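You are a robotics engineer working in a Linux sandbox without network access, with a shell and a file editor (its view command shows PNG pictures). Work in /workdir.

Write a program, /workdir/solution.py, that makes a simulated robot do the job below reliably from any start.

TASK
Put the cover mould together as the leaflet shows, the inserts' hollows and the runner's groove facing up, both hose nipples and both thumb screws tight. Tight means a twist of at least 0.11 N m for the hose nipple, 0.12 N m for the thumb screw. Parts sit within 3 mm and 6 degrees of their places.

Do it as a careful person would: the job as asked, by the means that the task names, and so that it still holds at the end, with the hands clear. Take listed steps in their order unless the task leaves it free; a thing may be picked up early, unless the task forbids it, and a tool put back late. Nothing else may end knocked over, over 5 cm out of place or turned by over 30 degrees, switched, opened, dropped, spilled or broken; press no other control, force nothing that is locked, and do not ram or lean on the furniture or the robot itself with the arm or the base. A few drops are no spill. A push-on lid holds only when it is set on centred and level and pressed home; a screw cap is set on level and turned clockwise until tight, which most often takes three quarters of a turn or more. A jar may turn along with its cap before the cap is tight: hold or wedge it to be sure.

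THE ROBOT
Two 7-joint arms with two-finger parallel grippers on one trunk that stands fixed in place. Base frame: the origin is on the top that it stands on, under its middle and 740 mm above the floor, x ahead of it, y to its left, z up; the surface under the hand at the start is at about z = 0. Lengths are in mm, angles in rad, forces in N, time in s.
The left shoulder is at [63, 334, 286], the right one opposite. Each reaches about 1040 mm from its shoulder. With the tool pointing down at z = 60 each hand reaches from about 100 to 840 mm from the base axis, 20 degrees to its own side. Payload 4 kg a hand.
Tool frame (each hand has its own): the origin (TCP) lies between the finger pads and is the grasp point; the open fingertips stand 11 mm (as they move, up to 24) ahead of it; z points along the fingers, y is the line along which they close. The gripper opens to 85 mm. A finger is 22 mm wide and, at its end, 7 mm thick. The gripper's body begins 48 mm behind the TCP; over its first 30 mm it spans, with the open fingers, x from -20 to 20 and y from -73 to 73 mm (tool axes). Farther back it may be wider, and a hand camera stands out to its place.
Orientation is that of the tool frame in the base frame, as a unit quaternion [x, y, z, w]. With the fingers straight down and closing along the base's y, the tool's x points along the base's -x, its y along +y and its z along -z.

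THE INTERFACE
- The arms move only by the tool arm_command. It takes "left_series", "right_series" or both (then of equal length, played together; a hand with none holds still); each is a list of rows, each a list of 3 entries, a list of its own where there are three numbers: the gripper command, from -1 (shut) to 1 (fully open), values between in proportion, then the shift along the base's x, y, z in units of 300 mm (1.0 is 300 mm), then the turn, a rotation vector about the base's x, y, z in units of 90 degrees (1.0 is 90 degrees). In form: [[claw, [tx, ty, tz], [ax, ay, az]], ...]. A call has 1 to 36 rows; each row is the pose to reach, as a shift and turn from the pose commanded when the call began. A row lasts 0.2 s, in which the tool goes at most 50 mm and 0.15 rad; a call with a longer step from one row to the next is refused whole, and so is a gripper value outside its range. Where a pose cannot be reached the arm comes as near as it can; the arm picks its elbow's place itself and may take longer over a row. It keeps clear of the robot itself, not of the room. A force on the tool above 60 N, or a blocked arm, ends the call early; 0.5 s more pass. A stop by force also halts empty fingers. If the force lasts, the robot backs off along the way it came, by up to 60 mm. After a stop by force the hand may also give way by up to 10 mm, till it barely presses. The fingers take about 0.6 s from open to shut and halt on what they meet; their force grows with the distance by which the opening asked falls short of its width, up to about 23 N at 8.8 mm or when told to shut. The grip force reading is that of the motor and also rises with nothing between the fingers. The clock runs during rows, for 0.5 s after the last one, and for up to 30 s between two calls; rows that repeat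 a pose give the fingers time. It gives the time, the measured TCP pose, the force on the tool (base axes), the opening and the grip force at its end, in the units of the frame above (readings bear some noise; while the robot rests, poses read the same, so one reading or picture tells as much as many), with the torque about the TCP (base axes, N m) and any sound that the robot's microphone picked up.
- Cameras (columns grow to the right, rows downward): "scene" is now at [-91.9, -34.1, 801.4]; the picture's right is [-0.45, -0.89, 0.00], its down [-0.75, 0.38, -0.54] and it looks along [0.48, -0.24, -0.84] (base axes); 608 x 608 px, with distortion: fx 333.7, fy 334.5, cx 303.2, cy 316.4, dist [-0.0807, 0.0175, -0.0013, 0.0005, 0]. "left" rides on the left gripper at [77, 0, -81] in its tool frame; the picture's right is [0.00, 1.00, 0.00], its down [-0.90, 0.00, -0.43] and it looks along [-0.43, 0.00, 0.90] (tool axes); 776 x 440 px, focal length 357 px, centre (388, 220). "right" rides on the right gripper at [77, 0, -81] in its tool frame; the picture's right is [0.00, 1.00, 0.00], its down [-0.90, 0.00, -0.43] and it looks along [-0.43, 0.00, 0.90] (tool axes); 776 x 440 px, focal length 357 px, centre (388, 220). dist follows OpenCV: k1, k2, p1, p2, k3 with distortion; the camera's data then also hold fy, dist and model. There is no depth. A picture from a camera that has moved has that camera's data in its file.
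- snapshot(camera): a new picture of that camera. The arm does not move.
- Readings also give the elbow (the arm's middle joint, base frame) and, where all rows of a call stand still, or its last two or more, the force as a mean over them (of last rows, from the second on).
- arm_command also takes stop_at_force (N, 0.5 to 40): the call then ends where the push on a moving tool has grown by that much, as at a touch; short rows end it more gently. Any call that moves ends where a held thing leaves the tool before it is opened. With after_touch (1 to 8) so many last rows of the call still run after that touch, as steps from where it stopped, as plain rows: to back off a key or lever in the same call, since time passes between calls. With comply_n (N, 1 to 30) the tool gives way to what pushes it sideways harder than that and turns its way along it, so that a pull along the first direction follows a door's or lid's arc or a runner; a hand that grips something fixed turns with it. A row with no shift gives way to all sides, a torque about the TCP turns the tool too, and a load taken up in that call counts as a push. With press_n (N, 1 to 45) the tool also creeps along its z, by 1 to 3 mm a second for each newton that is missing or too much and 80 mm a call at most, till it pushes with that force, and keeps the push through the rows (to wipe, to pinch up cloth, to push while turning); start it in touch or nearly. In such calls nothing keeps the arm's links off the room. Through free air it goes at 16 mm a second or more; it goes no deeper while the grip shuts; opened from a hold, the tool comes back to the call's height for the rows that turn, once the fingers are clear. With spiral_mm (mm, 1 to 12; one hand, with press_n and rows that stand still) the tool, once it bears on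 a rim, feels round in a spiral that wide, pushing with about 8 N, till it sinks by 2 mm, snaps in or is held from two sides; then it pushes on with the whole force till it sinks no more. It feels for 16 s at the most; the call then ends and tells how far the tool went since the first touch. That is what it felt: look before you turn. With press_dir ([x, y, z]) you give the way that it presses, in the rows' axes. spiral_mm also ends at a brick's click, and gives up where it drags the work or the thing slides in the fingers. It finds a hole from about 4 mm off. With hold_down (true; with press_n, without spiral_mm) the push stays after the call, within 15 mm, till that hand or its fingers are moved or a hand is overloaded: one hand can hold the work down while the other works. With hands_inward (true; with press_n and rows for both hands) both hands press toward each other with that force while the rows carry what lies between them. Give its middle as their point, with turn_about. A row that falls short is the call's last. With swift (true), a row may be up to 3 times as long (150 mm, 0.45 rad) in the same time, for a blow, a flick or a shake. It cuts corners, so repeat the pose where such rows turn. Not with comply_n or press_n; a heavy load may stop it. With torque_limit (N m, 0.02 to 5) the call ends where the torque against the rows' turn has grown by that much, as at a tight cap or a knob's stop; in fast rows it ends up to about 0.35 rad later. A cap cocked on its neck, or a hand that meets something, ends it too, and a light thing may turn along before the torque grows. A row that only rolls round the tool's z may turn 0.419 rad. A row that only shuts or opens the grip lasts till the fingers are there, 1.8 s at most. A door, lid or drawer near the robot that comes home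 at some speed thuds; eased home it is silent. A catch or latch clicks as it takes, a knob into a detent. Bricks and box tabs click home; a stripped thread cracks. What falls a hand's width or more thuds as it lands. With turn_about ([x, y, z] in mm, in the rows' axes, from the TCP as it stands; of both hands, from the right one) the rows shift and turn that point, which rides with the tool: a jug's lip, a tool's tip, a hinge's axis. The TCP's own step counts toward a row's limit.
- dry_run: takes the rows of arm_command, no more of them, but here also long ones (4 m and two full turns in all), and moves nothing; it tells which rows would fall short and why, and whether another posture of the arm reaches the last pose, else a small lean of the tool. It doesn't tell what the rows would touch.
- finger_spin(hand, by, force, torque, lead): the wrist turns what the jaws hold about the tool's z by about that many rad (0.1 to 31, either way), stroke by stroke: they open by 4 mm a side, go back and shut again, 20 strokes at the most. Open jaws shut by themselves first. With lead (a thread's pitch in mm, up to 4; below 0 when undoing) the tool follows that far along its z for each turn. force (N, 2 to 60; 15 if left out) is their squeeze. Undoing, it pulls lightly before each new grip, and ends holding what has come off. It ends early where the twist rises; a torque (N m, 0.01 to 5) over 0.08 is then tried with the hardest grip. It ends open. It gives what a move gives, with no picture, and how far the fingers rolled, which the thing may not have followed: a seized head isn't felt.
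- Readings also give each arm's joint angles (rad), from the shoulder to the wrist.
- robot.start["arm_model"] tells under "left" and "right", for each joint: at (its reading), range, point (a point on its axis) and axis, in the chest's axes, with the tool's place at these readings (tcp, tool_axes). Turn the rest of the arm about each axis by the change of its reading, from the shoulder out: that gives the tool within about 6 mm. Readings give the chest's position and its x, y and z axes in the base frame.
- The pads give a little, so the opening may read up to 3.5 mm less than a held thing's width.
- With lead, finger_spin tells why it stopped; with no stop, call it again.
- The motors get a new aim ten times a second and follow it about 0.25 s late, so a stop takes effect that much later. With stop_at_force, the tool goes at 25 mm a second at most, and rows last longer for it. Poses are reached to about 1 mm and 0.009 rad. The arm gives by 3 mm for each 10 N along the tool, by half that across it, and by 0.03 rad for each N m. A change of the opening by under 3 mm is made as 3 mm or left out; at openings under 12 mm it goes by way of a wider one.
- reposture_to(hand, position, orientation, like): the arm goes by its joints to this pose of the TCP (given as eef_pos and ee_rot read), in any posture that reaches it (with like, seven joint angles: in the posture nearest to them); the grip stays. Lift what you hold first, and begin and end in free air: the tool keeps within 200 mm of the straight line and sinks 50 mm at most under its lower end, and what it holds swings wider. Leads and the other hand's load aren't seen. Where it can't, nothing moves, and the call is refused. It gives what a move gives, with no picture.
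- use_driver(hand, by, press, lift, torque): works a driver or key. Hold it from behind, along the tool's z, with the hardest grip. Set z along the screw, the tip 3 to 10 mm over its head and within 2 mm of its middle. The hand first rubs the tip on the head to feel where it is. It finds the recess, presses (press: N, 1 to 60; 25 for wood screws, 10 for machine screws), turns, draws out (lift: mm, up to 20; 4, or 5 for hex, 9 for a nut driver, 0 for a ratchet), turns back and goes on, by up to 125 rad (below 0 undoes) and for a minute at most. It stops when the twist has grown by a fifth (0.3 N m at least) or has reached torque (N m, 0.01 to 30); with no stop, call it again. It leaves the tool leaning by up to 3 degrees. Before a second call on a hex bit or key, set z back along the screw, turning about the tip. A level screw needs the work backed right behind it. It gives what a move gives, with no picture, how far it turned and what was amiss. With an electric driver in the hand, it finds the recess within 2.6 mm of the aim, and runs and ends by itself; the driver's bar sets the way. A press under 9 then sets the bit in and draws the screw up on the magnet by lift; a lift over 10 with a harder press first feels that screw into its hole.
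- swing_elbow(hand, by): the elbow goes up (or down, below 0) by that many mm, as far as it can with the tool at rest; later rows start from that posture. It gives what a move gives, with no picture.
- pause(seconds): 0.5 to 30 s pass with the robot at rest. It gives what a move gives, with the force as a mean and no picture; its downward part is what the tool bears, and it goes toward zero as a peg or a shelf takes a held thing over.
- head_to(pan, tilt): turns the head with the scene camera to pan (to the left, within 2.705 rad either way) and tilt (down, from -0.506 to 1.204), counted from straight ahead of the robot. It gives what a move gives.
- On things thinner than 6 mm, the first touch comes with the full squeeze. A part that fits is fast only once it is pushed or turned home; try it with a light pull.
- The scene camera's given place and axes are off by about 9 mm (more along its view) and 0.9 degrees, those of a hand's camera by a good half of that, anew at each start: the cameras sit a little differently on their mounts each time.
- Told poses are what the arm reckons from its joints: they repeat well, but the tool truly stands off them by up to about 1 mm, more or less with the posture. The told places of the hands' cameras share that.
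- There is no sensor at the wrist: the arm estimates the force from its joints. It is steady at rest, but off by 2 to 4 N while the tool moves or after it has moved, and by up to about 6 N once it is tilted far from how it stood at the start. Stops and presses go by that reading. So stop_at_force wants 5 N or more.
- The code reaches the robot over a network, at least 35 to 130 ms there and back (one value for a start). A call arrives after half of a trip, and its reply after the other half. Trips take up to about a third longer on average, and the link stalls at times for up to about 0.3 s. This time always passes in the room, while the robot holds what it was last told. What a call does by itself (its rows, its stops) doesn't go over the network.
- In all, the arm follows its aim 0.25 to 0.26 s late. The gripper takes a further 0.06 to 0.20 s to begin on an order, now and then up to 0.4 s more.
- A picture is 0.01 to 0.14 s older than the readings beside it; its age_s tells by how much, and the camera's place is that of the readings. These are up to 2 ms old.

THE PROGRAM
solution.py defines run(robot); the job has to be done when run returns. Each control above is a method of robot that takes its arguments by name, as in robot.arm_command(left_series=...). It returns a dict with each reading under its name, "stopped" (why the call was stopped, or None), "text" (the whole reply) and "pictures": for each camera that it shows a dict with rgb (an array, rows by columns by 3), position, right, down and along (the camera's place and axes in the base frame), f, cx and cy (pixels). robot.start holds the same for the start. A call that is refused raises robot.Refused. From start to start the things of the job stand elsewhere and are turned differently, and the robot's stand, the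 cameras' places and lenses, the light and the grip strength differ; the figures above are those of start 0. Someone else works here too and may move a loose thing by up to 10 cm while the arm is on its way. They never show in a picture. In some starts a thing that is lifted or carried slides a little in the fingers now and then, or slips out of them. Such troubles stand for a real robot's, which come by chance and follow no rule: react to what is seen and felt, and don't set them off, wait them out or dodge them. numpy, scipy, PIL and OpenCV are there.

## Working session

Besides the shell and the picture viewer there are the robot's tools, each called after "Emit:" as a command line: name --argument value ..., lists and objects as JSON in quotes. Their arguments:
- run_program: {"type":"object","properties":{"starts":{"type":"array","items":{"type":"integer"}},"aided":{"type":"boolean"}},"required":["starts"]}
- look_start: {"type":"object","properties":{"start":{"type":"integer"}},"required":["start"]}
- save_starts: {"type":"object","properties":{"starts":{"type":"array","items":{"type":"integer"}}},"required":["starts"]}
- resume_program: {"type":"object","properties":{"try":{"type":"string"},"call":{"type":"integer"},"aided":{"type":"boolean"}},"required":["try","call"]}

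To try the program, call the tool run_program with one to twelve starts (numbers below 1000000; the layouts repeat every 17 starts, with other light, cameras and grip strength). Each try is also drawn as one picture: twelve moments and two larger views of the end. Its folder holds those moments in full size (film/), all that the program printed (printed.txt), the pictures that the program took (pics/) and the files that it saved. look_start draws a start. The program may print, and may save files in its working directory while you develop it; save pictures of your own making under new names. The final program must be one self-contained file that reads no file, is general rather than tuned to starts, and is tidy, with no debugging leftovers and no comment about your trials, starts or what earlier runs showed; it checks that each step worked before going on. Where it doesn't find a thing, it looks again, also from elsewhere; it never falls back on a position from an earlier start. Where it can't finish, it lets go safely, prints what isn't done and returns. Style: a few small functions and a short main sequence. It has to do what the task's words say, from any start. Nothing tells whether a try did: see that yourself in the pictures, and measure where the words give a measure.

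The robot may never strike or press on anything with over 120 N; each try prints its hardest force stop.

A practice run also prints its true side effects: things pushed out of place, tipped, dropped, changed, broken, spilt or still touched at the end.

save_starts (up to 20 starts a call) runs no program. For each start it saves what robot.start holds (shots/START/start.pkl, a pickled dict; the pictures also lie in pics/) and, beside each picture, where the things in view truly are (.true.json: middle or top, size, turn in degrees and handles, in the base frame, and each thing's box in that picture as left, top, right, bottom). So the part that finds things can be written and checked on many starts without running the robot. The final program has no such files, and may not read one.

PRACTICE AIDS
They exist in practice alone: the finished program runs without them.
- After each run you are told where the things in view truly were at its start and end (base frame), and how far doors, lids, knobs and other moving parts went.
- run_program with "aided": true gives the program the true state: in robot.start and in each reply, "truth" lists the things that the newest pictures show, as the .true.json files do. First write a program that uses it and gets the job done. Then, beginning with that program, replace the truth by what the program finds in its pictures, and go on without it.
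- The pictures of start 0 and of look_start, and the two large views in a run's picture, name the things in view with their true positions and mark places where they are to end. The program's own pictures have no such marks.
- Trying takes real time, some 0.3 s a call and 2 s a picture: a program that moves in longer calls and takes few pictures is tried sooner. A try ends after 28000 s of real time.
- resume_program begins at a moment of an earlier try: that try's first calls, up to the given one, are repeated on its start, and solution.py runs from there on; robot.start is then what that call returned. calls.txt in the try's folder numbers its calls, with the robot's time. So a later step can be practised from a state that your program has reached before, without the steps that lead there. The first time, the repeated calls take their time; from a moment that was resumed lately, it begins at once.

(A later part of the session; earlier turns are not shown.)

```bash
cd /workdir/dev; cat src/b_view.py src/c_arm.py
```

```text
# ---------------------------------------------------------------- pictures

MOUNT = pose((77, 0, -81.3), pitch=-0.4456) @ pose(yaw=PI / 2)
FINGER = Shape("finger", [block(12.5, 5, -40, 1, y=4), block(16, 17, -75, -22, y=18)])
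X, Y, Z, ROLL, PITCH, YAW = range(6)


class Camera:
    """What has been learnt about a hand camera: how it sits on its mount, and its colour cast."""

    def __init__(self):
        self.fix, self.calibrated, self.greys = np.eye(4), False, []

    def balanced(self, rgb):
        """The picture with the walls, the leaflet and the steel parts made grey."""
        sample = rgb[:280:4, ::4].reshape(-1, 3) + 1.0
        ratios = sample / sample[:, 1:2]
        self.greys.append(ratios[(np.abs(np.log(ratios)).max(1) < 0.4) & (sample.max(1) < 250)])
        return (rgb / np.median(np.vstack(self.greys[:4]), axis=0)).astype(np.float32)


class View:
    """One picture of a hand camera."""

    def __init__(self, picture, tcp, opening, camera):
        self.camera, self.f = camera, picture["f"]
        self.centre = np.array([picture["cx"], picture["cy"]])
        self.tool = pose(tcp)
        axes = np.transpose([picture[k] for k in ("right", "down", "along")])
        self.tool[:3, :3] = axes @ MOUNT[:3, :3].T
        self.fingers = [
            Thing(FINGER, self.tool @ pose(yaw=a) @ pose((0, opening / 2, fingertip(opening))))
            for a in (0, PI)]
        self.rgb = camera.balanced(picture["rgb"])
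        self.size = np.array(self.rgb.shape[1::-1])
        self.rim = np.pad(self.covered(self.fingers, 11)[2:-2, 2:-2], 2, constant_values=True)
        smooth = cv2.GaussianBlur(self.rgb, (0, 0), 0.8)
        gx, gy = (cv2.Sobel(smooth, -1, i, 1 - i, scale=1 / 8) for i in (1, 0))
        energy = (gx * gx + gy * gy).sum(2)
        self.grain = max(np.sqrt(np.median(energy)), 0.8)
        doubled = np.dstack([(gx * gx - gy * gy).sum(2), 2 * (gx * gy).sum(2)])
        self.slant = doubled / (energy + (4 * self.grain) ** 2)[..., None]
        r, g, b = cv2.split(smooth + 4)
        burnt = picture["rgb"].min(2) > 200
        self.blind = cv2.erode((picture["rgb"].min(2) > 225).astype(np.uint8), np.ones((5, 5)))
        mat = (g > 1.28 * r) & (b > 0.62 * g) & (b < 1.25 * g) & ~burnt
        red, warm = (r > 1.9 * g), (r > 1.2 * b) & (g > 1.1 * b)
        self.colours = {"mat": mat, "red": red, "warm": warm & ~red, "blue": b > 1.3 * g,
                        "grey": ~(mat | red | warm) | burnt}

    @property
    def T(self):
        return self.tool @ MOUNT @ self.camera.fix

    @property
    def eye(self):
        return self.T[:3, 3]

    def project(self, points):
        local = (points - self.eye) @ self.T[:3, :3]
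        return self.centre + self.f * local[..., :2] / np.maximum(local[..., 2:], 1)

    def ground(self, pixels, z):
        """Where the pixels' rays meet the level z."""
        rays = np.c_[np.atleast_2d(pixels - self.centre) / self.f, np.ones(np.size(pixels) // 2)]
        rays = rays @ self.T[:3, :3].T
        return self.eye + rays * (z - self.eye[2]) / np.minimum(rays[:, 2:], -0.01)

    def shows(self, points, things):
        framed = (np.abs(self.project(points) - self.size / 2) < self.size / 2 - 4).all(1)
        return framed & ~Solids(things + self.fingers).hide(points, self.eye)

    def edges_of(self, thing, others):
        """Visible edge points of a thing, with their pixels and their normals in the picture."""
        points, tangents = thing.outline(self.eye)
        seen = self.shows(points, others + [thing])
        seen &= sampled(self.blind, self.project(points)[None])[0] == 0
        points, pixels = points[seen], self.project(points[seen])
        along = self.project(points + 0.1 * tangents[seen]) - pixels
        return points, pixels, along[:, ::-1] * (1, -1) / (norm(along, axis=1)[:, None] + 1e-9)

    def without(self, things):
        """The same view, blind to the edges of some things."""
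        view = copy(self)
        view.blind = self.blind.copy()
        for thing in things:
            _, pixels, normals = self.edges_of(thing, things)
            dashes = pixels[:, None] + normals[:, None, ::-1] * [(4, -4), (-4, 4)]
            cv2.polylines(view.blind, dashes.round().astype(np.int32), False, 1, 3)
        view.slant = self.slant * (view.blind == 0)[..., None]
        return view

    def offsets(self, pixels, normals, reach):
        """How far along each normal the picture has an edge; nan where it has none."""
        s = np.arange(-reach - 1.5, reach + 1.6, 0.5)
        across = pixels[:, None] + s[:, None] * normals[:, None]
        sideways = normals[:, None, ::-1] * (0.8, -0.8)
        profile = sum(sampled(self.rgb, across + k * sideways) for k in (-1, 0, 1)) / 3
        slope = 2 * norm(gaussian_filter1d(profile, 1.2, axis=1, order=1, mode="nearest"), axis=2)
        left, mid, right = slope[:, 2:-4], slope[:, 3:-3], slope[:, 4:-2]
        peak = (mid >= left) & (mid > right) & (mid > 3.5 * self.grain)
        place = s[3:-3] + 0.25 * (left - right) / np.minimum(left + right - 2 * mid, -1e-6)
        best = (peak * np.sqrt(mid) / (1 + (s[3:-3] / reach) ** 2)).argmax(1)[:, None]
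        return np.take_along_axis(np.where(peak, place, np.nan), best, 1)[:, 0]

    def leverage(self, points, normals):
        """Pixels along the normals for each mm that the points shift."""
        local = (points - self.eye) @ self.T[:3, :3]
        depthwise = -(normals * local[:, :2]).sum(1) / local[:, 2]
        return (np.c_[normals, depthwise] * self.f / local[:, 2:]) @ self.T[:3, :3].T

    def covered(self, things, grow):
        """The pixels on which some things show."""
        mask = np.zeros(self.size[::-1], np.uint8)
        for thing in things:
            for solid in thing.shape.solids:
                pixels = self.project(placed(thing.T, np.vstack(rims(solid))[:, :3]))
                cv2.fillConvexPoly(mask, cv2.convexHull(pixels.clip(-9e3, 9e3).astype(np.int32)), 1)
        return cv2.dilate(mask, np.ones((grow, grow))) > 0


def sampled(image, pixels):
    return cv2.remap(image, pixels.astype(np.float32), None, cv2.INTER_LINEAR)


def wrench(frame, points, pull):
    return np.c_[pull @ frame[:3, :3], np.cross(points - frame[:3, 3], pull) @ frame[:3, :3]]


def robust_step(jacobian, offsets, scale, stiffness):
    step = np.zeros(len(stiffness))
    for _ in range(4):
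        weights = 1 / (1 + ((offsets - jacobian @ step) / scale) ** 2) ** 2
        weighted = jacobian.T * weights
        step = np.linalg.solve(weighted @ jacobian + np.diag(stiffness), weighted @ offsets)
    return step


def variety(rows):
    """A count of edge points in which those that all run one way are worth nothing."""
    ways = rows[:, :2] / (norm(rows[:, :2], axis=1)[:, None] + 1e-9)
    return 2 * np.sqrt(abs(np.linalg.det(ways.T @ ways)))


def fit(thing, views, others, free=(X, Y, YAW), reaches=(4, 3, 2, 1.5), frame=pose(), camera=None):
    """The thing moved onto the edges in the views, scored by the share of its edges that are met.

    It is free along and about the axes of frame. With a camera, its mounting is fitted too.
    """
    thing = Thing(thing.shape, thing.T)
    stiffness = np.full(12, 1e14)
    for k in [*free, *(range(6, 12) if camera else ())]:
        stiffness[k] = 0.5 if k % 6 < 3 else 300
    for reach in reaches:
        rows, pivot = [], stepped(frame, thing.middle - frame[:3, 3])
        for view in views:
            points, pixels, normals = view.edges_of(thing, others)
            if len(points) > 12:
                pull = view.leverage(points, normals)
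                rows.append(np.c_[wrench(pivot, points, pull), wrench(view.T, points, -pull),
                                  view.offsets(pixels, normals, reach)])
        if not rows:
            return Thing(thing.shape, thing.T)
        rows = np.vstack(rows)
        met = rows[~np.isnan(rows[:, 12])]
        step = robust_step(met[:, :12], met[:, 12], reach / 2, stiffness)
        thing.T = pivot @ stepped(pose(), step[:6]) @ inv(pivot) @ thing.T
        if camera:
            camera.fix = camera.fix @ stepped(pose(), step[6:])
        near = np.abs(met[:, 12] - met[:, :12] @ step) < 0.45 + 0.2 * norm(met[:, :3], axis=1)
        thing.sight = variety(rows) + 2
        thing.score = variety(met[near]) / thing.sight
    return thing


def slid(thing, views, others, span):
    """The thing shifted by up to span to where the views' edges run most like its own."""
    grid = np.linspace(-span, span, int(span / 1.5) * 2 + 1)
    shifts = np.array(list(product(grid, grid, [0])))
    total, count = np.zeros(len(shifts)), 20
    for view in views:
        _, pixels, normals = (a[::2] for a in view.edges_of(thing, others))
        if len(pixels):
            moves = view.project(thing.middle + shifts) - view.project(thing.middle)
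            nx, ny = normals.T
            found = sampled(view.slant, pixels + moves[:, None]).reshape(len(shifts), -1)
            total += found @ np.c_[nx * nx - ny * ny, 2 * nx * ny].ravel()
            count += len(pixels)
    return Thing(thing.shape, stepped(thing.T, shifts[total.argmax()]), total.max() / count)


# ---------------------------------------------------------------- arms

def hand_balls(opening):
    """The gripper and its camera as balls (x, y, z, radius) in the tool frame."""
    tip, half = fingertip(opening), opening / 2
    balls = [(0, 0, -70, 24), (82, 0, -92, 32), (50, 25, -155, 30), (50, -25, -155, 30)]
    balls += [(0, 0, z, 44) for z in (-115, -150, -190, -230)]
    for s in SIDES:
        balls += [(x, s * (half + 3.5), tip - 3.5, 3.5) for x in (-8, 0, 8)]
        balls += [(x, s * (half + 5), tip - z, 5.5) for x in (-6, 6) for z in (12, 22, 32)]
        balls += [(0, s * (half + 15), tip - 50, 18), (0, s * (half / 2 + 34), -58, 21)]
    return np.array(balls)


def placed_balls(T, balls):
    return np.c_[placed(T, balls[:, :3]), balls[:, 3]]


class Links:
    """One arm's kinematics, from the model that the robot gives."""

    def __init__(self, model, chest):
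        self.rest, self.limits = np.array(model["at"]), np.array(model["range"])
        self.points = np.array(model["point"]) + chest
        self.axes = np.array(model["axis"]) / norm(model["axis"], axis=1)[:, None]
        self.tool = pose(np.add(model["tcp"], chest))
        self.tool[:3, :3] = Rotation.from_matrix(np.transpose(model["tool_axes"])).as_matrix()
        T, points, axes = self.forward(np.zeros(7))
        self.shoulder = np.r_[points[0, :2], points[1, 2]]
        self.lengths = np.diff([*points[1::2, 2], T[2, 3]])
        self.signs, self.stretched = np.sign(axes.sum(1)), T[:3, :3]

    def forward(self, q):
        T, points, axes = np.eye(4), [], []
        for point, axis, angle in zip(self.points, self.axes, q - self.rest):
            points.append(T[:3, :3] @ point + T[:3, 3])
            axes.append(T[:3, :3] @ axis)
            T[:3, :3] = T[:3, :3] @ turn(axis * angle)
            T[:3, 3] = points[-1] - T[:3, :3] @ point
        return T @ self.tool, np.array(points), np.array(axes)

    def posture(self, T, swivel):
        """Joint angles for a pose with the third joint at swivel, or None."""
        upper, fore, hand = self.lengths
        x, y, z = T[:3, 3] - hand * T[:3, 2] - self.shoulder
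        bend = (x * x + y * y + z * z - upper ** 2 - fore ** 2) / (2 * upper * fore)
        out = fore * np.sqrt(max(1 - bend ** 2, 0))
        side = out * np.sin(swivel) / np.hypot(x, y)
        if abs(bend) > 0.96 or abs(side) > 0.95:
            return None
        q = [np.arctan2(y, x) - np.arcsin(side),
             np.arctan2(np.hypot(x, y) * np.sqrt(1 - side ** 2), z)
             - np.arctan2(out * np.cos(swivel), upper + fore * bend), swivel, np.arccos(bend)]
        R = (pose(yaw=q[0], pitch=q[1]) @ pose(yaw=q[2], pitch=q[3]))[:3, :3].T
        R = R @ T[:3, :3] @ self.stretched.T
        q.append(np.arctan(R[1, 2] / R[0, 2]))
        R = turn((0, 0, -q[4])) @ R
        q += [np.arctan2(R[0, 2], R[2, 2]), np.arctan2(R[1, 0], R[1, 1])]
        q = np.array(q) * self.signs
        return None if self.excess(q, 1.5).any() else q

    def excess(self, q, spare=1.0):
        """How far each joint stands in the margin at the ends of its range."""
        margin = spare * np.array([0.2, 0.1, 1.0, 0.03, 0.2, 0.08, 0.2])
        return np.abs(q - q.clip(self.limits[:, 0] + margin, self.limits[:, 1] - margin))

    def follow(self, q, poses):
        """The joint angles with which the arm follows rows, or None if it can't."""
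        path, allowed = [], 1.5 * self.excess(q)
        for goal in poses:
            for _ in range(3):
                T, points, axes = self.forward(q)
                jacobian = np.r_[np.cross(axes, T[:3, 3] - points).T, axes.T]
                error = step_between(T, goal)
                change = jacobian.T @ np.linalg.solve(jacobian @ jacobian.T, error)
                q = q + change
                if norm(change) < 0.02:
                    break
            if norm(change) > 0.02 or (self.excess(q) > allowed).any():
                return None
            path.append(q)
        return path

    def balls(self, q, hand):
        """The whole arm as balls, with those of its hand."""
        T, points, _ = self.forward(q)
        shoulder, elbow, wrist = points[1::2]
        share = np.array([[0.4], [0.6], [0.8], [1.0]])
        middles = np.r_[shoulder + share * (elbow - shoulder), elbow + share * (wrist - elbow)]
        return np.r_[np.c_[middles, (52, 52, 58, 68, 50, 48, 50, 54)], placed_balls(T, hand)]


class Room:
    """What one arm has to keep clear of."""

    def __init__(self, things, other_arm):
        self.solids, self.other = Solids(things), other_arm

    def spare(self, balls):
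        """The clearance of each ball beyond a margin that grows with its size."""
        gaps = self.solids.gap(balls[..., :3])
        others = norm(balls[..., None, :3] - self.other[:, :3], axis=-1) - self.other[:, 3] - 20
        return np.minimum(gaps, others.min(-1)) - 1.15 * balls[..., 3]

    def lets_pass(self, balls):
        """Whether moving balls keep clear; those that start too near may not get any nearer."""
        balls = np.array(balls)
        thirds = np.linspace(balls[:-1], balls[1:], 3, endpoint=False, axis=1)
        spare = self.spare(np.concatenate([*thirds, balls[-1:]]))
        return (spare > np.maximum.accumulate(spare).clip(None, 0) - 3).all() and spare[-1].min() > -3


SWIVELS = (0, -0.4, 0.4, -0.8, 0.8)
LIFTS = (0, 20, 45, 70, 110, 170, 240, 320)


def sweep(a, b):
    """The postures between two, with all joints turning evenly."""
    return list(np.linspace(a, b, int(np.abs(b - a).max() / 0.06) + 2))


class Arm:
    def __init__(self, robot, name):
        self.robot, self.name = robot, name
        self.links = Links(robot.start["arm_model"][name], robot.start["chest position"])
        self.opening, self.held = 85.0, None
        self.camera = Camera()
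        self.read(robot.start)
        self.aim = self.T

    def read(self, reply):
        self.T = pose(reply[self.name + "_eef_pos"])
        self.T[:3, :3] = Rotation.from_quat(reply[self.name + "_ee_rot"]).as_matrix()
        self.q = np.array(reply[self.name + "_joint angles"])
        self.width = reply[self.name + "_gripper_width"]
        self.force = np.array(reply[self.name + "_wrist_force"])
        self.torque = np.array(reply[self.name + "_torque"])

    def call(self, control, goal, **arguments):
        """Runs a control that should end at goal, and keeps track of the commanded pose."""
        try:
            reply = getattr(self.robot, control)(**arguments)
        except self.robot.Refused as refusal:
            raise Trouble(f"{control} was refused: {refusal}")
        self.read(reply)
        miss = step_between(goal, self.T)
        arrived = norm(miss[:3]) < 1.5 and norm(miss[3:]) < 0.015
        pushed = norm(self.force) > 9 and len(arguments) == 1
        self.aim = self.T if reply["stopped"] or not (arrived or pushed) else stepped(goal, arrived * miss / 4)
        return reply

    def series(self, poses):
        steps = [step_between(self.aim, T) for T in poses]
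        claw = self.opening / 42.5 - 1
        rows = [[claw, (s[:3] / 300).tolist(), (s[3:] * 2 / PI).tolist()] for s in steps]
        return {self.name + "_series": rows}

    def rows(self, poses, **options):
        return self.call("arm_command", poses[-1], **self.series(poses), **options)

    def grip(self, opening):
        self.opening = min(opening, 85.0)
        self.rows([self.aim])

    def rise(self, by):
        self.glide(line(self.aim, raised(self.aim, by), 20))

    def press(self, force, depth, **options):
        """Lets the tool sink, by up to about depth, till it pushes with a force."""
        rows = [self.aim] * int(np.clip(6 + depth / 1.5, 6, 36))
        return self.rows(rows, press_n=force, press_dir=[0, 0, -1], **options)

    def view(self):
        picture = self.robot.snapshot(camera=self.name)["pictures"][self.name]
        return View(picture, self.T[:3, 3], self.width, self.camera)

    def glide(self, poses, **options):
        """Moves through free air."""
        for i in range(0, len(poses), 36):
            self.check(self.rows(poses[i:i + 36], **options), poses[:i + 36][-1])

    def reposture(self, T, q):
        self.check(self.call(
            "reposture_to", T, hand=self.name, position=T[:3, 3].tolist(), like=q.tolist(),
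            orientation=Rotation.from_matrix(T[:3, :3]).as_quat().tolist()), T)

    def check(self, reply, goal):
        miss = step_between(goal, self.T)
        if reply["stopped"] or norm(miss[:3]) > 7 or norm(miss[3:]) > 0.06:
            print('MISS', miss, self.q)  #D
            raise Trouble(reply["stopped"] or f"the {self.name} hand fell short")

    def hand(self):
        balls = hand_balls(self.width)
        if self.held:
            balls = np.r_[balls, placed_balls(self.held.T, self.held.shape.balls())]
        return balls

    def balls(self):
        return self.links.balls(self.q, self.hand())

    def reach(self, room, poses, hand):
        """The last posture with which the arm passes all poses, or None."""
        if all(room.spare(placed_balls(T, hand)).min() > 0 for T in poses[::-1]):
            for swivel in SWIVELS:
                postures = [self.links.posture(T, swivel) for T in poses]
                if all(q is not None for q in postures) and all(
                        room.spare(self.links.balls(q, hand[:0])).min() > 0 for q in postures):
                    return postures[-1]
        return None

    def travel(self, room, goal, below=0.0):
        """Goes to goal in a posture that also reaches some way below; False if there is no clear way."""
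        legs = Pilot(self.links, self.hand(), room).legs(self.aim, self.q, goal, below)
        for poses, posture in legs:
            if posture is None:
                self.glide(poses)
            else:
                self.reposture(poses[0], posture)
        return bool(legs)


class Pilot:
    """Finds clear ways for one arm. A leg is rows with None, or one pose with a posture."""

    def __init__(self, links, hand, room):
        self.links, self.hand, self.room = links, hand, room

    def clear(self, path, more=0.0):
        hand = self.hand + (0, 0, 0, more)
        return bool(path) and self.room.lets_pass([self.links.balls(q, hand) for q in path])

    def lands(self, q, fall, below):
        path = self.links.follow(q, fall)
        beyond = path and self.links.follow(path[-1], fall[-1:] + line(fall[-1], raised(fall[-1], -below)))
        return self.clear(path) and self.clear(beyond, -60)

    def legs(self, start, q, goal, below):
        """A low way up, across and down with the elbow up, else one round what is in between."""
        links, blocked = self.links, []
        for lift, swivel in sorted(product(LIFTS, SWIVELS), key=lambda way: way[0] + 250 * abs(way[1])):
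            level = min(start[2, 3], goal[2, 3]) + lift
            top, over = (raised(T, max(level - T[2, 3], 0)) for T in (start, goal))
            rise, fall = [start] + line(start, top), [over] + line(over, goal) + [goal]
            posture = links.posture(over, swivel)
            risen = posture is not None and links.follow(q, rise)
            if risen and self.lands(posture, fall, below):
                joints = sweep(risen[-1], posture)
                poses = self.across(top, joints, over)
                path = links.follow(risen[-1], poses)
                if (path and np.abs(path[-1] - posture).max() < 0.65 and self.clear(risen + path)
                        and self.lands(path[-1], fall, below)):
                    return [(rise + [top] + poses + fall, None)]
                if self.clear(risen + joints) and self.clear(joints, 10):
                    return [(rise, None), *self.by_joints([risen[-1], posture]), (fall, None)]
                if self.clear(risen) and self.clear([posture] * 2):
                    blocked.append((rise, risen[-1], posture, fall))
        for rise, first, last, fall in blocked[::len(blocked) // 3 + 1]:
            postures = self.roundabout(first, last)
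            if postures:
                return [(rise, None), *self.by_joints(postures), (fall, None)]
        return []

    def by_joints(self, postures):
        stops = [q for a, b in zip(postures, postures[1:])
                 for q in np.linspace(a, b, int(np.abs(b - a)[:6].max()) + 2)[1:]]
        return [([self.links.forward(q)[0]], q) for q in stops]

    def roundabout(self, first, last):
        """Postures from first to last, found by growing a tree of clear sweeps from each."""
        chance, trees = np.random.default_rng(0), [[[first]], [[last]]]
        for k in range(300):
            mine, theirs = trees[k % 2], trees[1 - k % 2]
            wish = first + chance.random(7) * (last - first) + chance.normal(0, 0.5, 7)
            branch = min(mine, key=lambda b: norm(b[-1] - wish))
            q = branch[-1] + chance.uniform(0.1, 1) * (wish - branch[-1])
            if not self.links.excess(q).any() and self.clear(sweep(branch[-1], q), 10):
                mine.append(branch + [q])
                near = min(theirs, key=lambda b: norm(b[-1] - q))
                if self.clear(sweep(near[-1], q), 10):
                    return (mine[-1] + near[::-1])[::1 - 2 * (k % 2)]
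        return []

    def across(self, top, joints, over):
        """Rows with an even slope along the track that the tool takes when the joints turn evenly."""
        poses, last = [top], top
        for share in np.linspace(0, 1, 3 * len(joints))[1:]:
            T = self.links.forward(joints[0] + share * (joints[-1] - joints[0]))[0]
            T[2, 3] = top[2, 3] + share * (over[2, 3] - top[2, 3])
            if len(line(poses[-1], T)) > 1:
                poses += line(poses[-1], last)
            last = T
        return poses[1:] + line(poses[-1], over)
```

```bash
cd /workdir/dev; cat src/d_find.py src/e_bench.py
```

```text
# ---------------------------------------------------------------- finding

class Patch:
    """A patch of one picture."""

    def __init__(self, view, mask):
        self.view, self.pixels = view, np.argwhere(mask)[:, ::-1]
        self.border = (cv2.dilate(mask.astype(np.uint8), np.ones((7, 7))) > mask).nonzero()
        self.spot = view.ground(self.pixels.mean(0), 20)[0]
        self.distance = norm(self.spot - view.eye)
        self.area = len(self.pixels) * ((self.spot - view.eye) @ view.T[:3, 2] / view.f) ** 2

    def frame(self, z):
        """Middle and direction of the patch, if what it shows is at the height z."""
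        points = self.view.ground(self.pixels, z)[:, :2].astype(np.float32)
        middle, _, angle = cv2.minAreaRect(points)
        return pose((*middle, 0), np.radians(angle))

    def share(self, mask):
        return mask[self.pixels[:, 1], self.pixels[:, 0]].mean()

    def is_cut(self):
        return self.share(self.view.rim) > 0


def patches(view, mask, thinnest=3):
    mask = cv2.morphologyEx(mask.astype(np.uint8), cv2.MORPH_OPEN, np.ones((thinnest, thinnest)))
    count, labels, stats, _ = cv2.connectedComponentsWithStats(mask)
    return [Patch(view, labels == k) for k in range(1, count) if 60 < stats[k, 4] < 90000]


def find_base(view):
    """The mould base, from its two blue blocks; None if the view doesn't show it."""
    blocks = [p.frame(30) for p in patches(view, view.colours["blue"]) if 500 < p.area < 3500]
    found = []
    for a, b in product(blocks, blocks):
        x, y = (b - a)[:2, 3]
        if y > 0 and abs(apart(a, b) - 230) < 25:
            guess = Thing(BASE, pose((a + b)[:3, 3] / 2, np.arctan2(-x, y)))
            found.append(fit(slid(guess, [view], [], 12), [view], []))
    return max((base for base in found if base.score > 0.4), key=lambda t: t.score, default=None)


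def find_bounds(views, base, free):
    """Walls round the mat that has been seen and some free balls, and the leaflet behind the base."""
    xs, ys = np.arange(-100, 1100, 4.0), np.arange(-1200, 1200, 4.0)
    cells = np.dstack([*np.meshgrid(xs, ys), np.zeros((len(ys), len(xs)))])
    mat = np.zeros(cells.shape[:2], np.uint8)
    for view in views:
        seen = sampled(view.colours["mat"].astype(np.uint8), view.project(cells))
        seen[norm(cells - view.eye, axis=2) > 1.8 * view.eye[2]] = 0
        mat |= cv2.morphologyEx(seen, cv2.MORPH_OPEN, np.ones((5, 5)))
    across, ahead = ys[mat.sum(1) > 20], xs[mat.sum(0) > 20]
    x, y, _, radius = (free * (1, 1, 1, 0.8)).T
    bounds = [Thing(WALL, pose((0, min(*across, *(y - radius), -420) - 3, 0), -PI / 2)),
              Thing(WALL, pose((0, max(*across, *(y + radius), 600), 0), PI / 2)),
              Thing(WALL, pose((max(*ahead, *(x + radius), 600), 0, 0)))]
    if base:
        inside, around = (cv2.boxFilter(mat, cv2.CV_32F, size, normalize=False)
                          for size in ((25, 103), (35, 115)))
        behind = (xs > base.T[0, 3] + 150) & (np.abs(ys - base.T[1, 3]) < 150)[:, None]
        gap = np.where(behind, around - 4 * inside, -1e9)
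        row, column = np.unravel_index(gap.argmax(), gap.shape)
        bounds.append(Thing(LEAFLET, pose((xs[column] - 58, ys[row], 0), pitch=-LEAFLET_SLOPE)))
        bounds.append(Thing(NEIGHBOURS, base.T))
    return bounds


def guesses(shape, rest, frame):
    """A shape resting one way with its middle over a frame, at all turns that look different."""
    steps = 1 if shape.round and abs(rest[2, 2]) > 0.99 else 48
    return [Thing(shape, frame @ pose(yaw=k * PI / 24) @ rest) for k in range(steps)]


def best_fit(things, views, others, span, free=(X, Y, YAW)):
    """The one of some guesses that fits the views best."""
    things = sorted((slid(t, views, others, span) for t in things), key=lambda t: -t.score)
    return max((fit(t, views, others, free) for t in things[:len(free)]), key=lambda t: t.score)


def merit(thing):
    return thing.score * max(thing.evidence, 0) ** 0.5 * (1.3 if thing.upright else 1)


def explain(patch, shape, rest, views, others):
    """How a shape that rests one way best accounts for a patch."""
    top = placed(rest, shape.hull[:, :3])[:, 2].max()
    thing = best_fit(guesses(shape, rest, patch.frame(0.75 * top)), views, others, 15)
    thing.score *= min(1.15 * patch.share(patch.view.covered([thing], 5)), 1)
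    thing.score *= Solids(others).gap(placed(thing.T, shape.hull[:, :3])).min() > -4
    return thing


def showing(views, point, others):
    """The three nearest views that show a point."""
    views = [v for v in views if norm(v.eye - point) < 450 and v.shows(point[None], others)[0]]
    return sorted(views, key=lambda view: norm(view.eye - point))[:3]


def identify(patch, shapes, views, others, upright, least):
    """The thing that a patch shows, as the nearest views see it; or None."""
    views = [patch.view] + [v for v in showing(views, patch.spot, others) if v is not patch.view][:2]
    found = [explain(patch, shape, rest, views, others)
             for shape in shapes for rest in shape.rests[:1 if upright else None]
             if 0.15 < patch.area / shape.radius ** 2 < 4.5
             and patch.share(patch.view.colours[shape.colour]) > 0.3]
    DBG(patch, found)  #D
    return max((t for t in found if t.score > least and t.evidence > 20), key=merit, default=None)


def strays(views, known, fixtures):
    """The patches on the mat that no known thing explains, the best seen first."""
    solids, found = Solids(fixtures), []
    for view in views:
        pixels = np.dstack(np.meshgrid(*(np.arange(1.5, n, 4) for n in view.size)))
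        floor = view.ground(pixels.reshape(-1, 2), 1)
        off = solids.hide(floor, view.eye) | (norm(floor - view.eye, axis=1) > 1.7 * view.eye[2])
        off = np.kron(off.reshape(pixels.shape[:2]), np.ones((4, 4), bool))
        unknown = ~(view.colours["mat"] | view.covered(known + view.fingers, 7))
        found += [patch for thinnest in (3, 7) for patch in patches(view, unknown & ~off, thinnest)
                  if unknown[patch.border].mean() < 0.4]
    return sorted(found, key=lambda patch: patch.distance + 300 * patch.is_cut())


def right_way_up(thing, views, others):
    """The thing, or the same turned over if its hollow shows better that way."""
    if not thing.shape.hollow:
        return thing
    over = Thing(thing.shape, thing.T @ pose(2 * thing.shape.middle, roll=PI))
    same, over = (fit(t, views, others, (), [1.5]) for t in (thing, over))
    return over if over.evidence > same.evidence else thing


def attitudes(shape):
    """Turns spread evenly over all the ways in which a shape can lie."""
    count, spins = (300, 1) if shape.round else (150, 16)
    return [pose(yaw=2.4 * k, pitch=np.arccos(1 - k / 150)) @ pose(yaw=spin * PI / 16)
            for k, spin in product(range(count), range(spins))]


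def edge_volumes(view, cells, others, blur):
    """For eight directions in a view, how much each cell in space looks like an unexplained edge."""
    seen = np.array([view.shows(layer.reshape(-1, 3), others) for layer in cells])
    pixels = view.project(cells).reshape(len(cells), -1, 2)
    kernel = np.ones((int(blur * view.f) | 1,) * 2)
    ways = [(view.slant @ (np.cos(a), np.sin(a))).clip(0) ** 3 for a in np.arange(8) * PI / 4]
    return [np.float32((sampled(cv2.dilate(way, kernel), pixels) - 0.25) * seen).reshape(cells.shape[:3])
            for way in ways]


def comb(shape, point, views, others):
    """Searches all turns and all places round a point for a shape, whatever it lies on."""
    views, cell = [view.without(others) for view in views], max(shape.radius / 11, 2.2)
    pad, (nx, ny, nz) = int(shape.radius / cell) + 1, (np.array([220, 220, 90]) / cell).astype(int)
    first = np.array([point[0] - 110, point[1] - 110, 5])
    cells = first + cell * np.stack(np.mgrid[-pad:nx + pad, -pad:ny + pad, -pad:nz + pad], axis=-1)
    volumes = [edge_volumes(view, cells, others, 1.5 * cell / norm(view.eye - point)) for view in views]
    found = []
    for T in attitudes(shape):
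        thing, total = Thing(shape, pose(point) @ T @ pose(-shape.middle)), np.zeros((nx, ny, nz), np.float32)
        for view, volume in zip(views, volumes):
            points, _, normals = (a[::3] for a in view.edges_of(thing, []))
            ways = np.round(np.arctan2(normals[:, 1], normals[:, 0]) * 8 / PI).astype(int) % 8
            for (i, j, k), way in zip(np.round((points - point) / cell).astype(int) + pad, ways):
                total += volume[way][i:i + nx, j:j + ny, k:k + nz]
        place = first + cell * np.array(np.unravel_index(total.argmax(), total.shape))
        found.append(Thing(shape, stepped(thing.T, place - point), total.max()))
    reaches = np.geomspace(2 * cell, 1.5, 8).round(1)
    best = max((fit(thing, views, others, range(6), reaches)
                for thing in sorted(found, key=lambda t: -t.score)[:40]), key=merit)
    plain = fit(best, views, [], (), [1.5])
    print('  comb', shape.name, best.middle, best.T[:3, 2], '%.2f %d %d' % (best.score, best.sight, plain.sight), TRUE(shape, best.T @ pose(shape.middle)))  #D
    return best if best.score > 0.5 and best.evidence > max(40, 0.2 * plain.sight) else None


KIT = {PLATE: 1, RACK: 1, STAND: 1, RUNNER: 1, INSERT: 4, NIPPLE: 2, PILLAR: 4, BUSH: 4,
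       SPRUE: 1, RING: 1, SCREW: 2}
ROUND = [(0, 0), (170, 0), (190, -260), (10, -260), (-170, -260), (-170, 0), (-170, 260),
         (10, 260), (190, 260)]
STRAIGHT_DOWN = 0.44


class Bench:
    """The things on the bench as far as they have been seen, and the arms that work there."""

    def __init__(self, robot):
        self.arms = [Arm(robot, "right"), Arm(robot, "left")]
        self.active = None
        self.free = np.vstack([arm.balls() for arm in self.arms])
        self.body = [Thing(TABLE, pose()), Thing(MAST, pose())]
        self.body += [Thing(ARM_FOOT, pose((*arm.links.shoulder[:2], 0))) for arm in self.arms]
        self.base, self.filled, self.tight = None, {}, []
        self.bounds, self.loose, self.overviews, self.tried, self.mistaken = [], [], [], [], []

    @property
    def mould(self):
        return [self.base, *self.filled.values()] if self.base else []

    def known(self, *without):
        return [thing for thing in self.mould + self.loose if thing not in without]

    def missing(self):
        have = [thing.shape for thing in self.known() + [a.held for a in self.arms if a.held]]
        return [shape for shape in KIT if have.count(shape) < KIT[shape]]

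    def other(self, arm):
        return self.arms[arm is self.arms[0]]

    def room(self, arm, *without):
        """What an arm has to keep clear of once the other one is parked."""
        other = self.other(arm)
        q = self.berths(other)[0][1] if other is self.active else other.q
        things = self.body + self.bounds + self.known(*without)
        return Room(things, other.links.balls(q, other.hand()))

    def berths(self, arm):
        """Poses and postures in which an arm is out of the way, the best first."""
        room = Room(self.body + self.bounds, self.other(arm).balls())
        shoulder, found = pose((*arm.links.shoulder[:2], 0)), []
        for bearing in np.sign(shoulder[1, 3]) * np.arange(1.4, -0.5, -0.2):
            T = shoulder @ pose(yaw=bearing) @ pose((270, 0, 340), roll=PI)
            q = arm.reach(room, [T], hand_balls(85) + (0, 0, 0, 15))
            if q is not None:
                found.append((T, q))
        return found + [(arm.aim, arm.q)]

    def park(self):
        """Takes the arm that has been at work out of the way."""
        for T, _ in self.berths(self.active) if self.active else ():
            if self.active.travel(self.room(self.active), T):
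                break

    def use(self, arm):
        if arm is not self.active:
            self.park()
        self.active = arm
        if self.base and not arm.camera.calibrated:
            self.calibrate(arm)

    def approach(self, arm, tool, height):
        """Brings an arm's tool to some height above a pose."""
        self.use(arm)
        if not arm.travel(self.room(arm), raised(tool, height), height):
            raise Trouble(f"the {arm.name} arm has no clear way")

    def look(self, target, distance, arms=None, yaw=None, pitch=STRAIGHT_DOWN):
        """A list of one view of a point, from as near the wanted side as can be; else empty."""
        fixtures, options = Solids(self.body + self.bounds), []
        for arm, a, b in product(arms or self.arms, np.arange(-8, 8) * PI / 8, np.arange(-2, 4) * 0.22):
            T = pose(yaw=a, pitch=PI + b)
            T = stepped(T, target - placed(T @ MOUNT, (0, -0.1 * distance, distance)))
            q = arm.links.posture(T, 0)
            if q is not None and q[1] > -0.2 and abs(q[0]) < 1.9 and fixtures.gap(np.linspace(target, (T @ MOUNT)[:3, 3], 9)[2:]).min() > 0:
                effort = 0.15 * np.abs(q - arm.q).max() if yaw is None else 1 - np.cos(a - yaw)
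                options.append((abs(b - pitch) + effort + (arm is not self.active), arm, T))
        rooms = {arm: self.room(arm) for arm in self.arms}
        for _, arm, T in sorted(options, key=lambda option: option[0]):
            if arm.reach(rooms[arm], [T], hand_balls(85) + (0, 0, 0, 10)) is not None:
                self.use(arm)
                if arm.travel(self.room(arm), T):
                    if not arm.held and arm.opening < 85:
                        arm.grip(85)
                    return [arm.view()]
        return []

    def overview(self, target, distance, **options):
        """A look from high up, which also shows where the walls and the leaflet are."""
        views = self.look(np.array(target), distance, **options)
        self.overviews += views
        self.bounds = find_bounds(self.overviews, self.base, self.free)
        return views

    def find_mould(self):
        right, left = self.arms
        for arm, x, y, yaw in [(left, 300, 300, 0), (right, 300, -250, 0), (right, 300, -30, 1),
                               (right, 300, -500, -1), (right, 450, -250, 2), (left, 450, 150, -2)]:
            for view in self.overview((x, y, 0), 520, arms=[arm], yaw=yaw):
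                base = find_base(view)
                if base:
                    self.base, self.bounds = base, find_bounds(self.overviews, base, self.free)
                    return
        raise Trouble("the mould base is nowhere to be seen")

    def calibrate(self, arm):
        """Learns how an arm's camera sits on its mount, from views of the mould."""
        mark = [thing for thing in self.mould if thing.shape in (BASE, PLATE)][-1]
        views, seen, arm.camera.calibrated = [], mark, True
        for x, y, distance, yaw, pitch in [(0, 0, 330, 0, STRAIGHT_DOWN), (0, 80, 240, 1.6, 0.22),
                                           (0, -80, 190, -1.6, 0), (50, 0, 170, -0.3, 0),
                                           (0, -60, 170, 1.9, 0)]:
            target = placed(seen.T, (x, y, mark.shape.height))
            views += self.look(target, distance, [arm], yaw, pitch)
            if len(views) == 1:
                turns = [Thing(mark.shape, seen.T @ pose(yaw=a)) for a in np.arange(-3, 4) * 0.015]
                seen = best_fit(turns, views, self.known(mark), 36)
            seen = fit(seen, views, self.known(mark), camera=arm.camera,
                       reaches=(14, 10, 8, 6, 4, 3, 2, 2, 1.5)[4 * (len(views) == 1):])
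        print('calib', arm.name, len(views), seen.T[:3, 3], round(heading(seen.T), 4), round(seen.score, 2), d6(pose(), arm.camera.fix))  #D
        if seen.score < 0.5:
            arm.camera.fix, arm.camera.calibrated = np.eye(4), False
            raise Trouble(f"the {arm.name} camera's views of the mould don't agree")
        if not self.filled:
            mark.T = seen.T

    def survey(self, yaw=None):
        """Looks all round the mould base and notes what lies there."""
        views = []
        for spot in ROUND:
            views += self.overview(placed(self.base.T, (*spot, 10)), 330, yaw=yaw)
        self.update(views, 0.36)

    def look_round(self, point, distance):
        """Views of a point from three sides."""
        views = self.look(point, distance)
        for view, change in product(views[:], (1.2, -1.2)):
            views += self.look(point, distance, None, heading(view.tool) + PI + change, 0)
        return views

    def search(self, point):
        """Looks round a point and notes the missing parts there, however they lie."""
        point = np.array([point[0], point[1], 20])
        views = self.look_round(point, 250)
        self.update(views, 0.65)
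        for shape in self.missing():
            if views and shape in HOLDS:
                self.add(comb(shape, point, views, self.known() + self.bounds), views)
        return views

    def update(self, views, least):
        """Forgets the things that are no longer in their places, and notes missing ones on the mat."""
        for thing in self.loose[:]:
            near = showing(views, thing.middle, self.known(thing) + self.body + self.bounds)
            if sum(300 / norm(view.eye - thing.middle) for view in near) > 1.2:
                seen = fit(thing, near, self.known(thing))
                if seen.score < 0.22 and seen.sight > 30:
                    print('  gone', thing.shape.name, thing.middle, round(seen.score, 2), len(near), TRUE(thing.shape, thing.T @ pose(thing.shape.middle)))  #D
                    self.loose.remove(thing)
        self.notice(views, [PLATE, RACK], least)
        for rack, socket in product([t for t in self.loose if t.shape is RACK], SOCKETS):
            pillar = Thing(PILLAR, rack.T @ pose(socket))
            if PILLAR in self.missing() and all(apart(t.T, pillar.T) > 10 for t in self.known(rack)):
                pillar = best_fit([pillar], views, self.known(), 4)
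                self.add(pillar if pillar.score > 0.45 and pillar.evidence > 25 else None, views)
        self.notice(views, list(KIT)[2:], least)

    def notice(self, views, shapes, least):
        """Notes the things on the mat: first those that plainly stand upright, then the rest."""
        found = strays(views, self.known(), self.body + self.bounds) if self.missing() else []
        for upright, least in ((True, 0.65), (False, least)):
            wanted, tried = [shape for shape in shapes if shape in self.missing()], []
            for patch in found if wanted else ():
                if (sum(norm(patch.spot - spot) < 20 for spot in tried) < 3
                        and patch.share(patch.view.covered(self.known(), 7)) < 0.5):
                    tried.append(patch.spot)
                    self.add(identify(patch, wanted, views, self.known() + self.bounds, upright, least), views)

    def add(self, thing, views):
        """Notes a thing; of more than the kit has of its kind, the least likely is dropped."""
        if thing and sum(t.shape is thing.shape and apart(t.T, thing.T) < 3 for t in self.mistaken) < 2:
            thing.T = right_way_up(thing, showing(views, thing.middle, []), self.known()).T
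            self.loose.append(thing)
            if len(self.overviews) > 11 or len(self.mould) > 1: print('  found', thing.shape.name, thing.middle, thing.T[:3, 2], round(thing.score, 2), TRUE(thing.shape, thing.T @ pose(thing.shape.middle)))  #D
            if sum(t.shape is thing.shape for t in self.known()) > KIT[thing.shape]:
                alike = [t for t in self.loose if t.shape is thing.shape]
                self.loose.remove(min(alike, key=merit))
```

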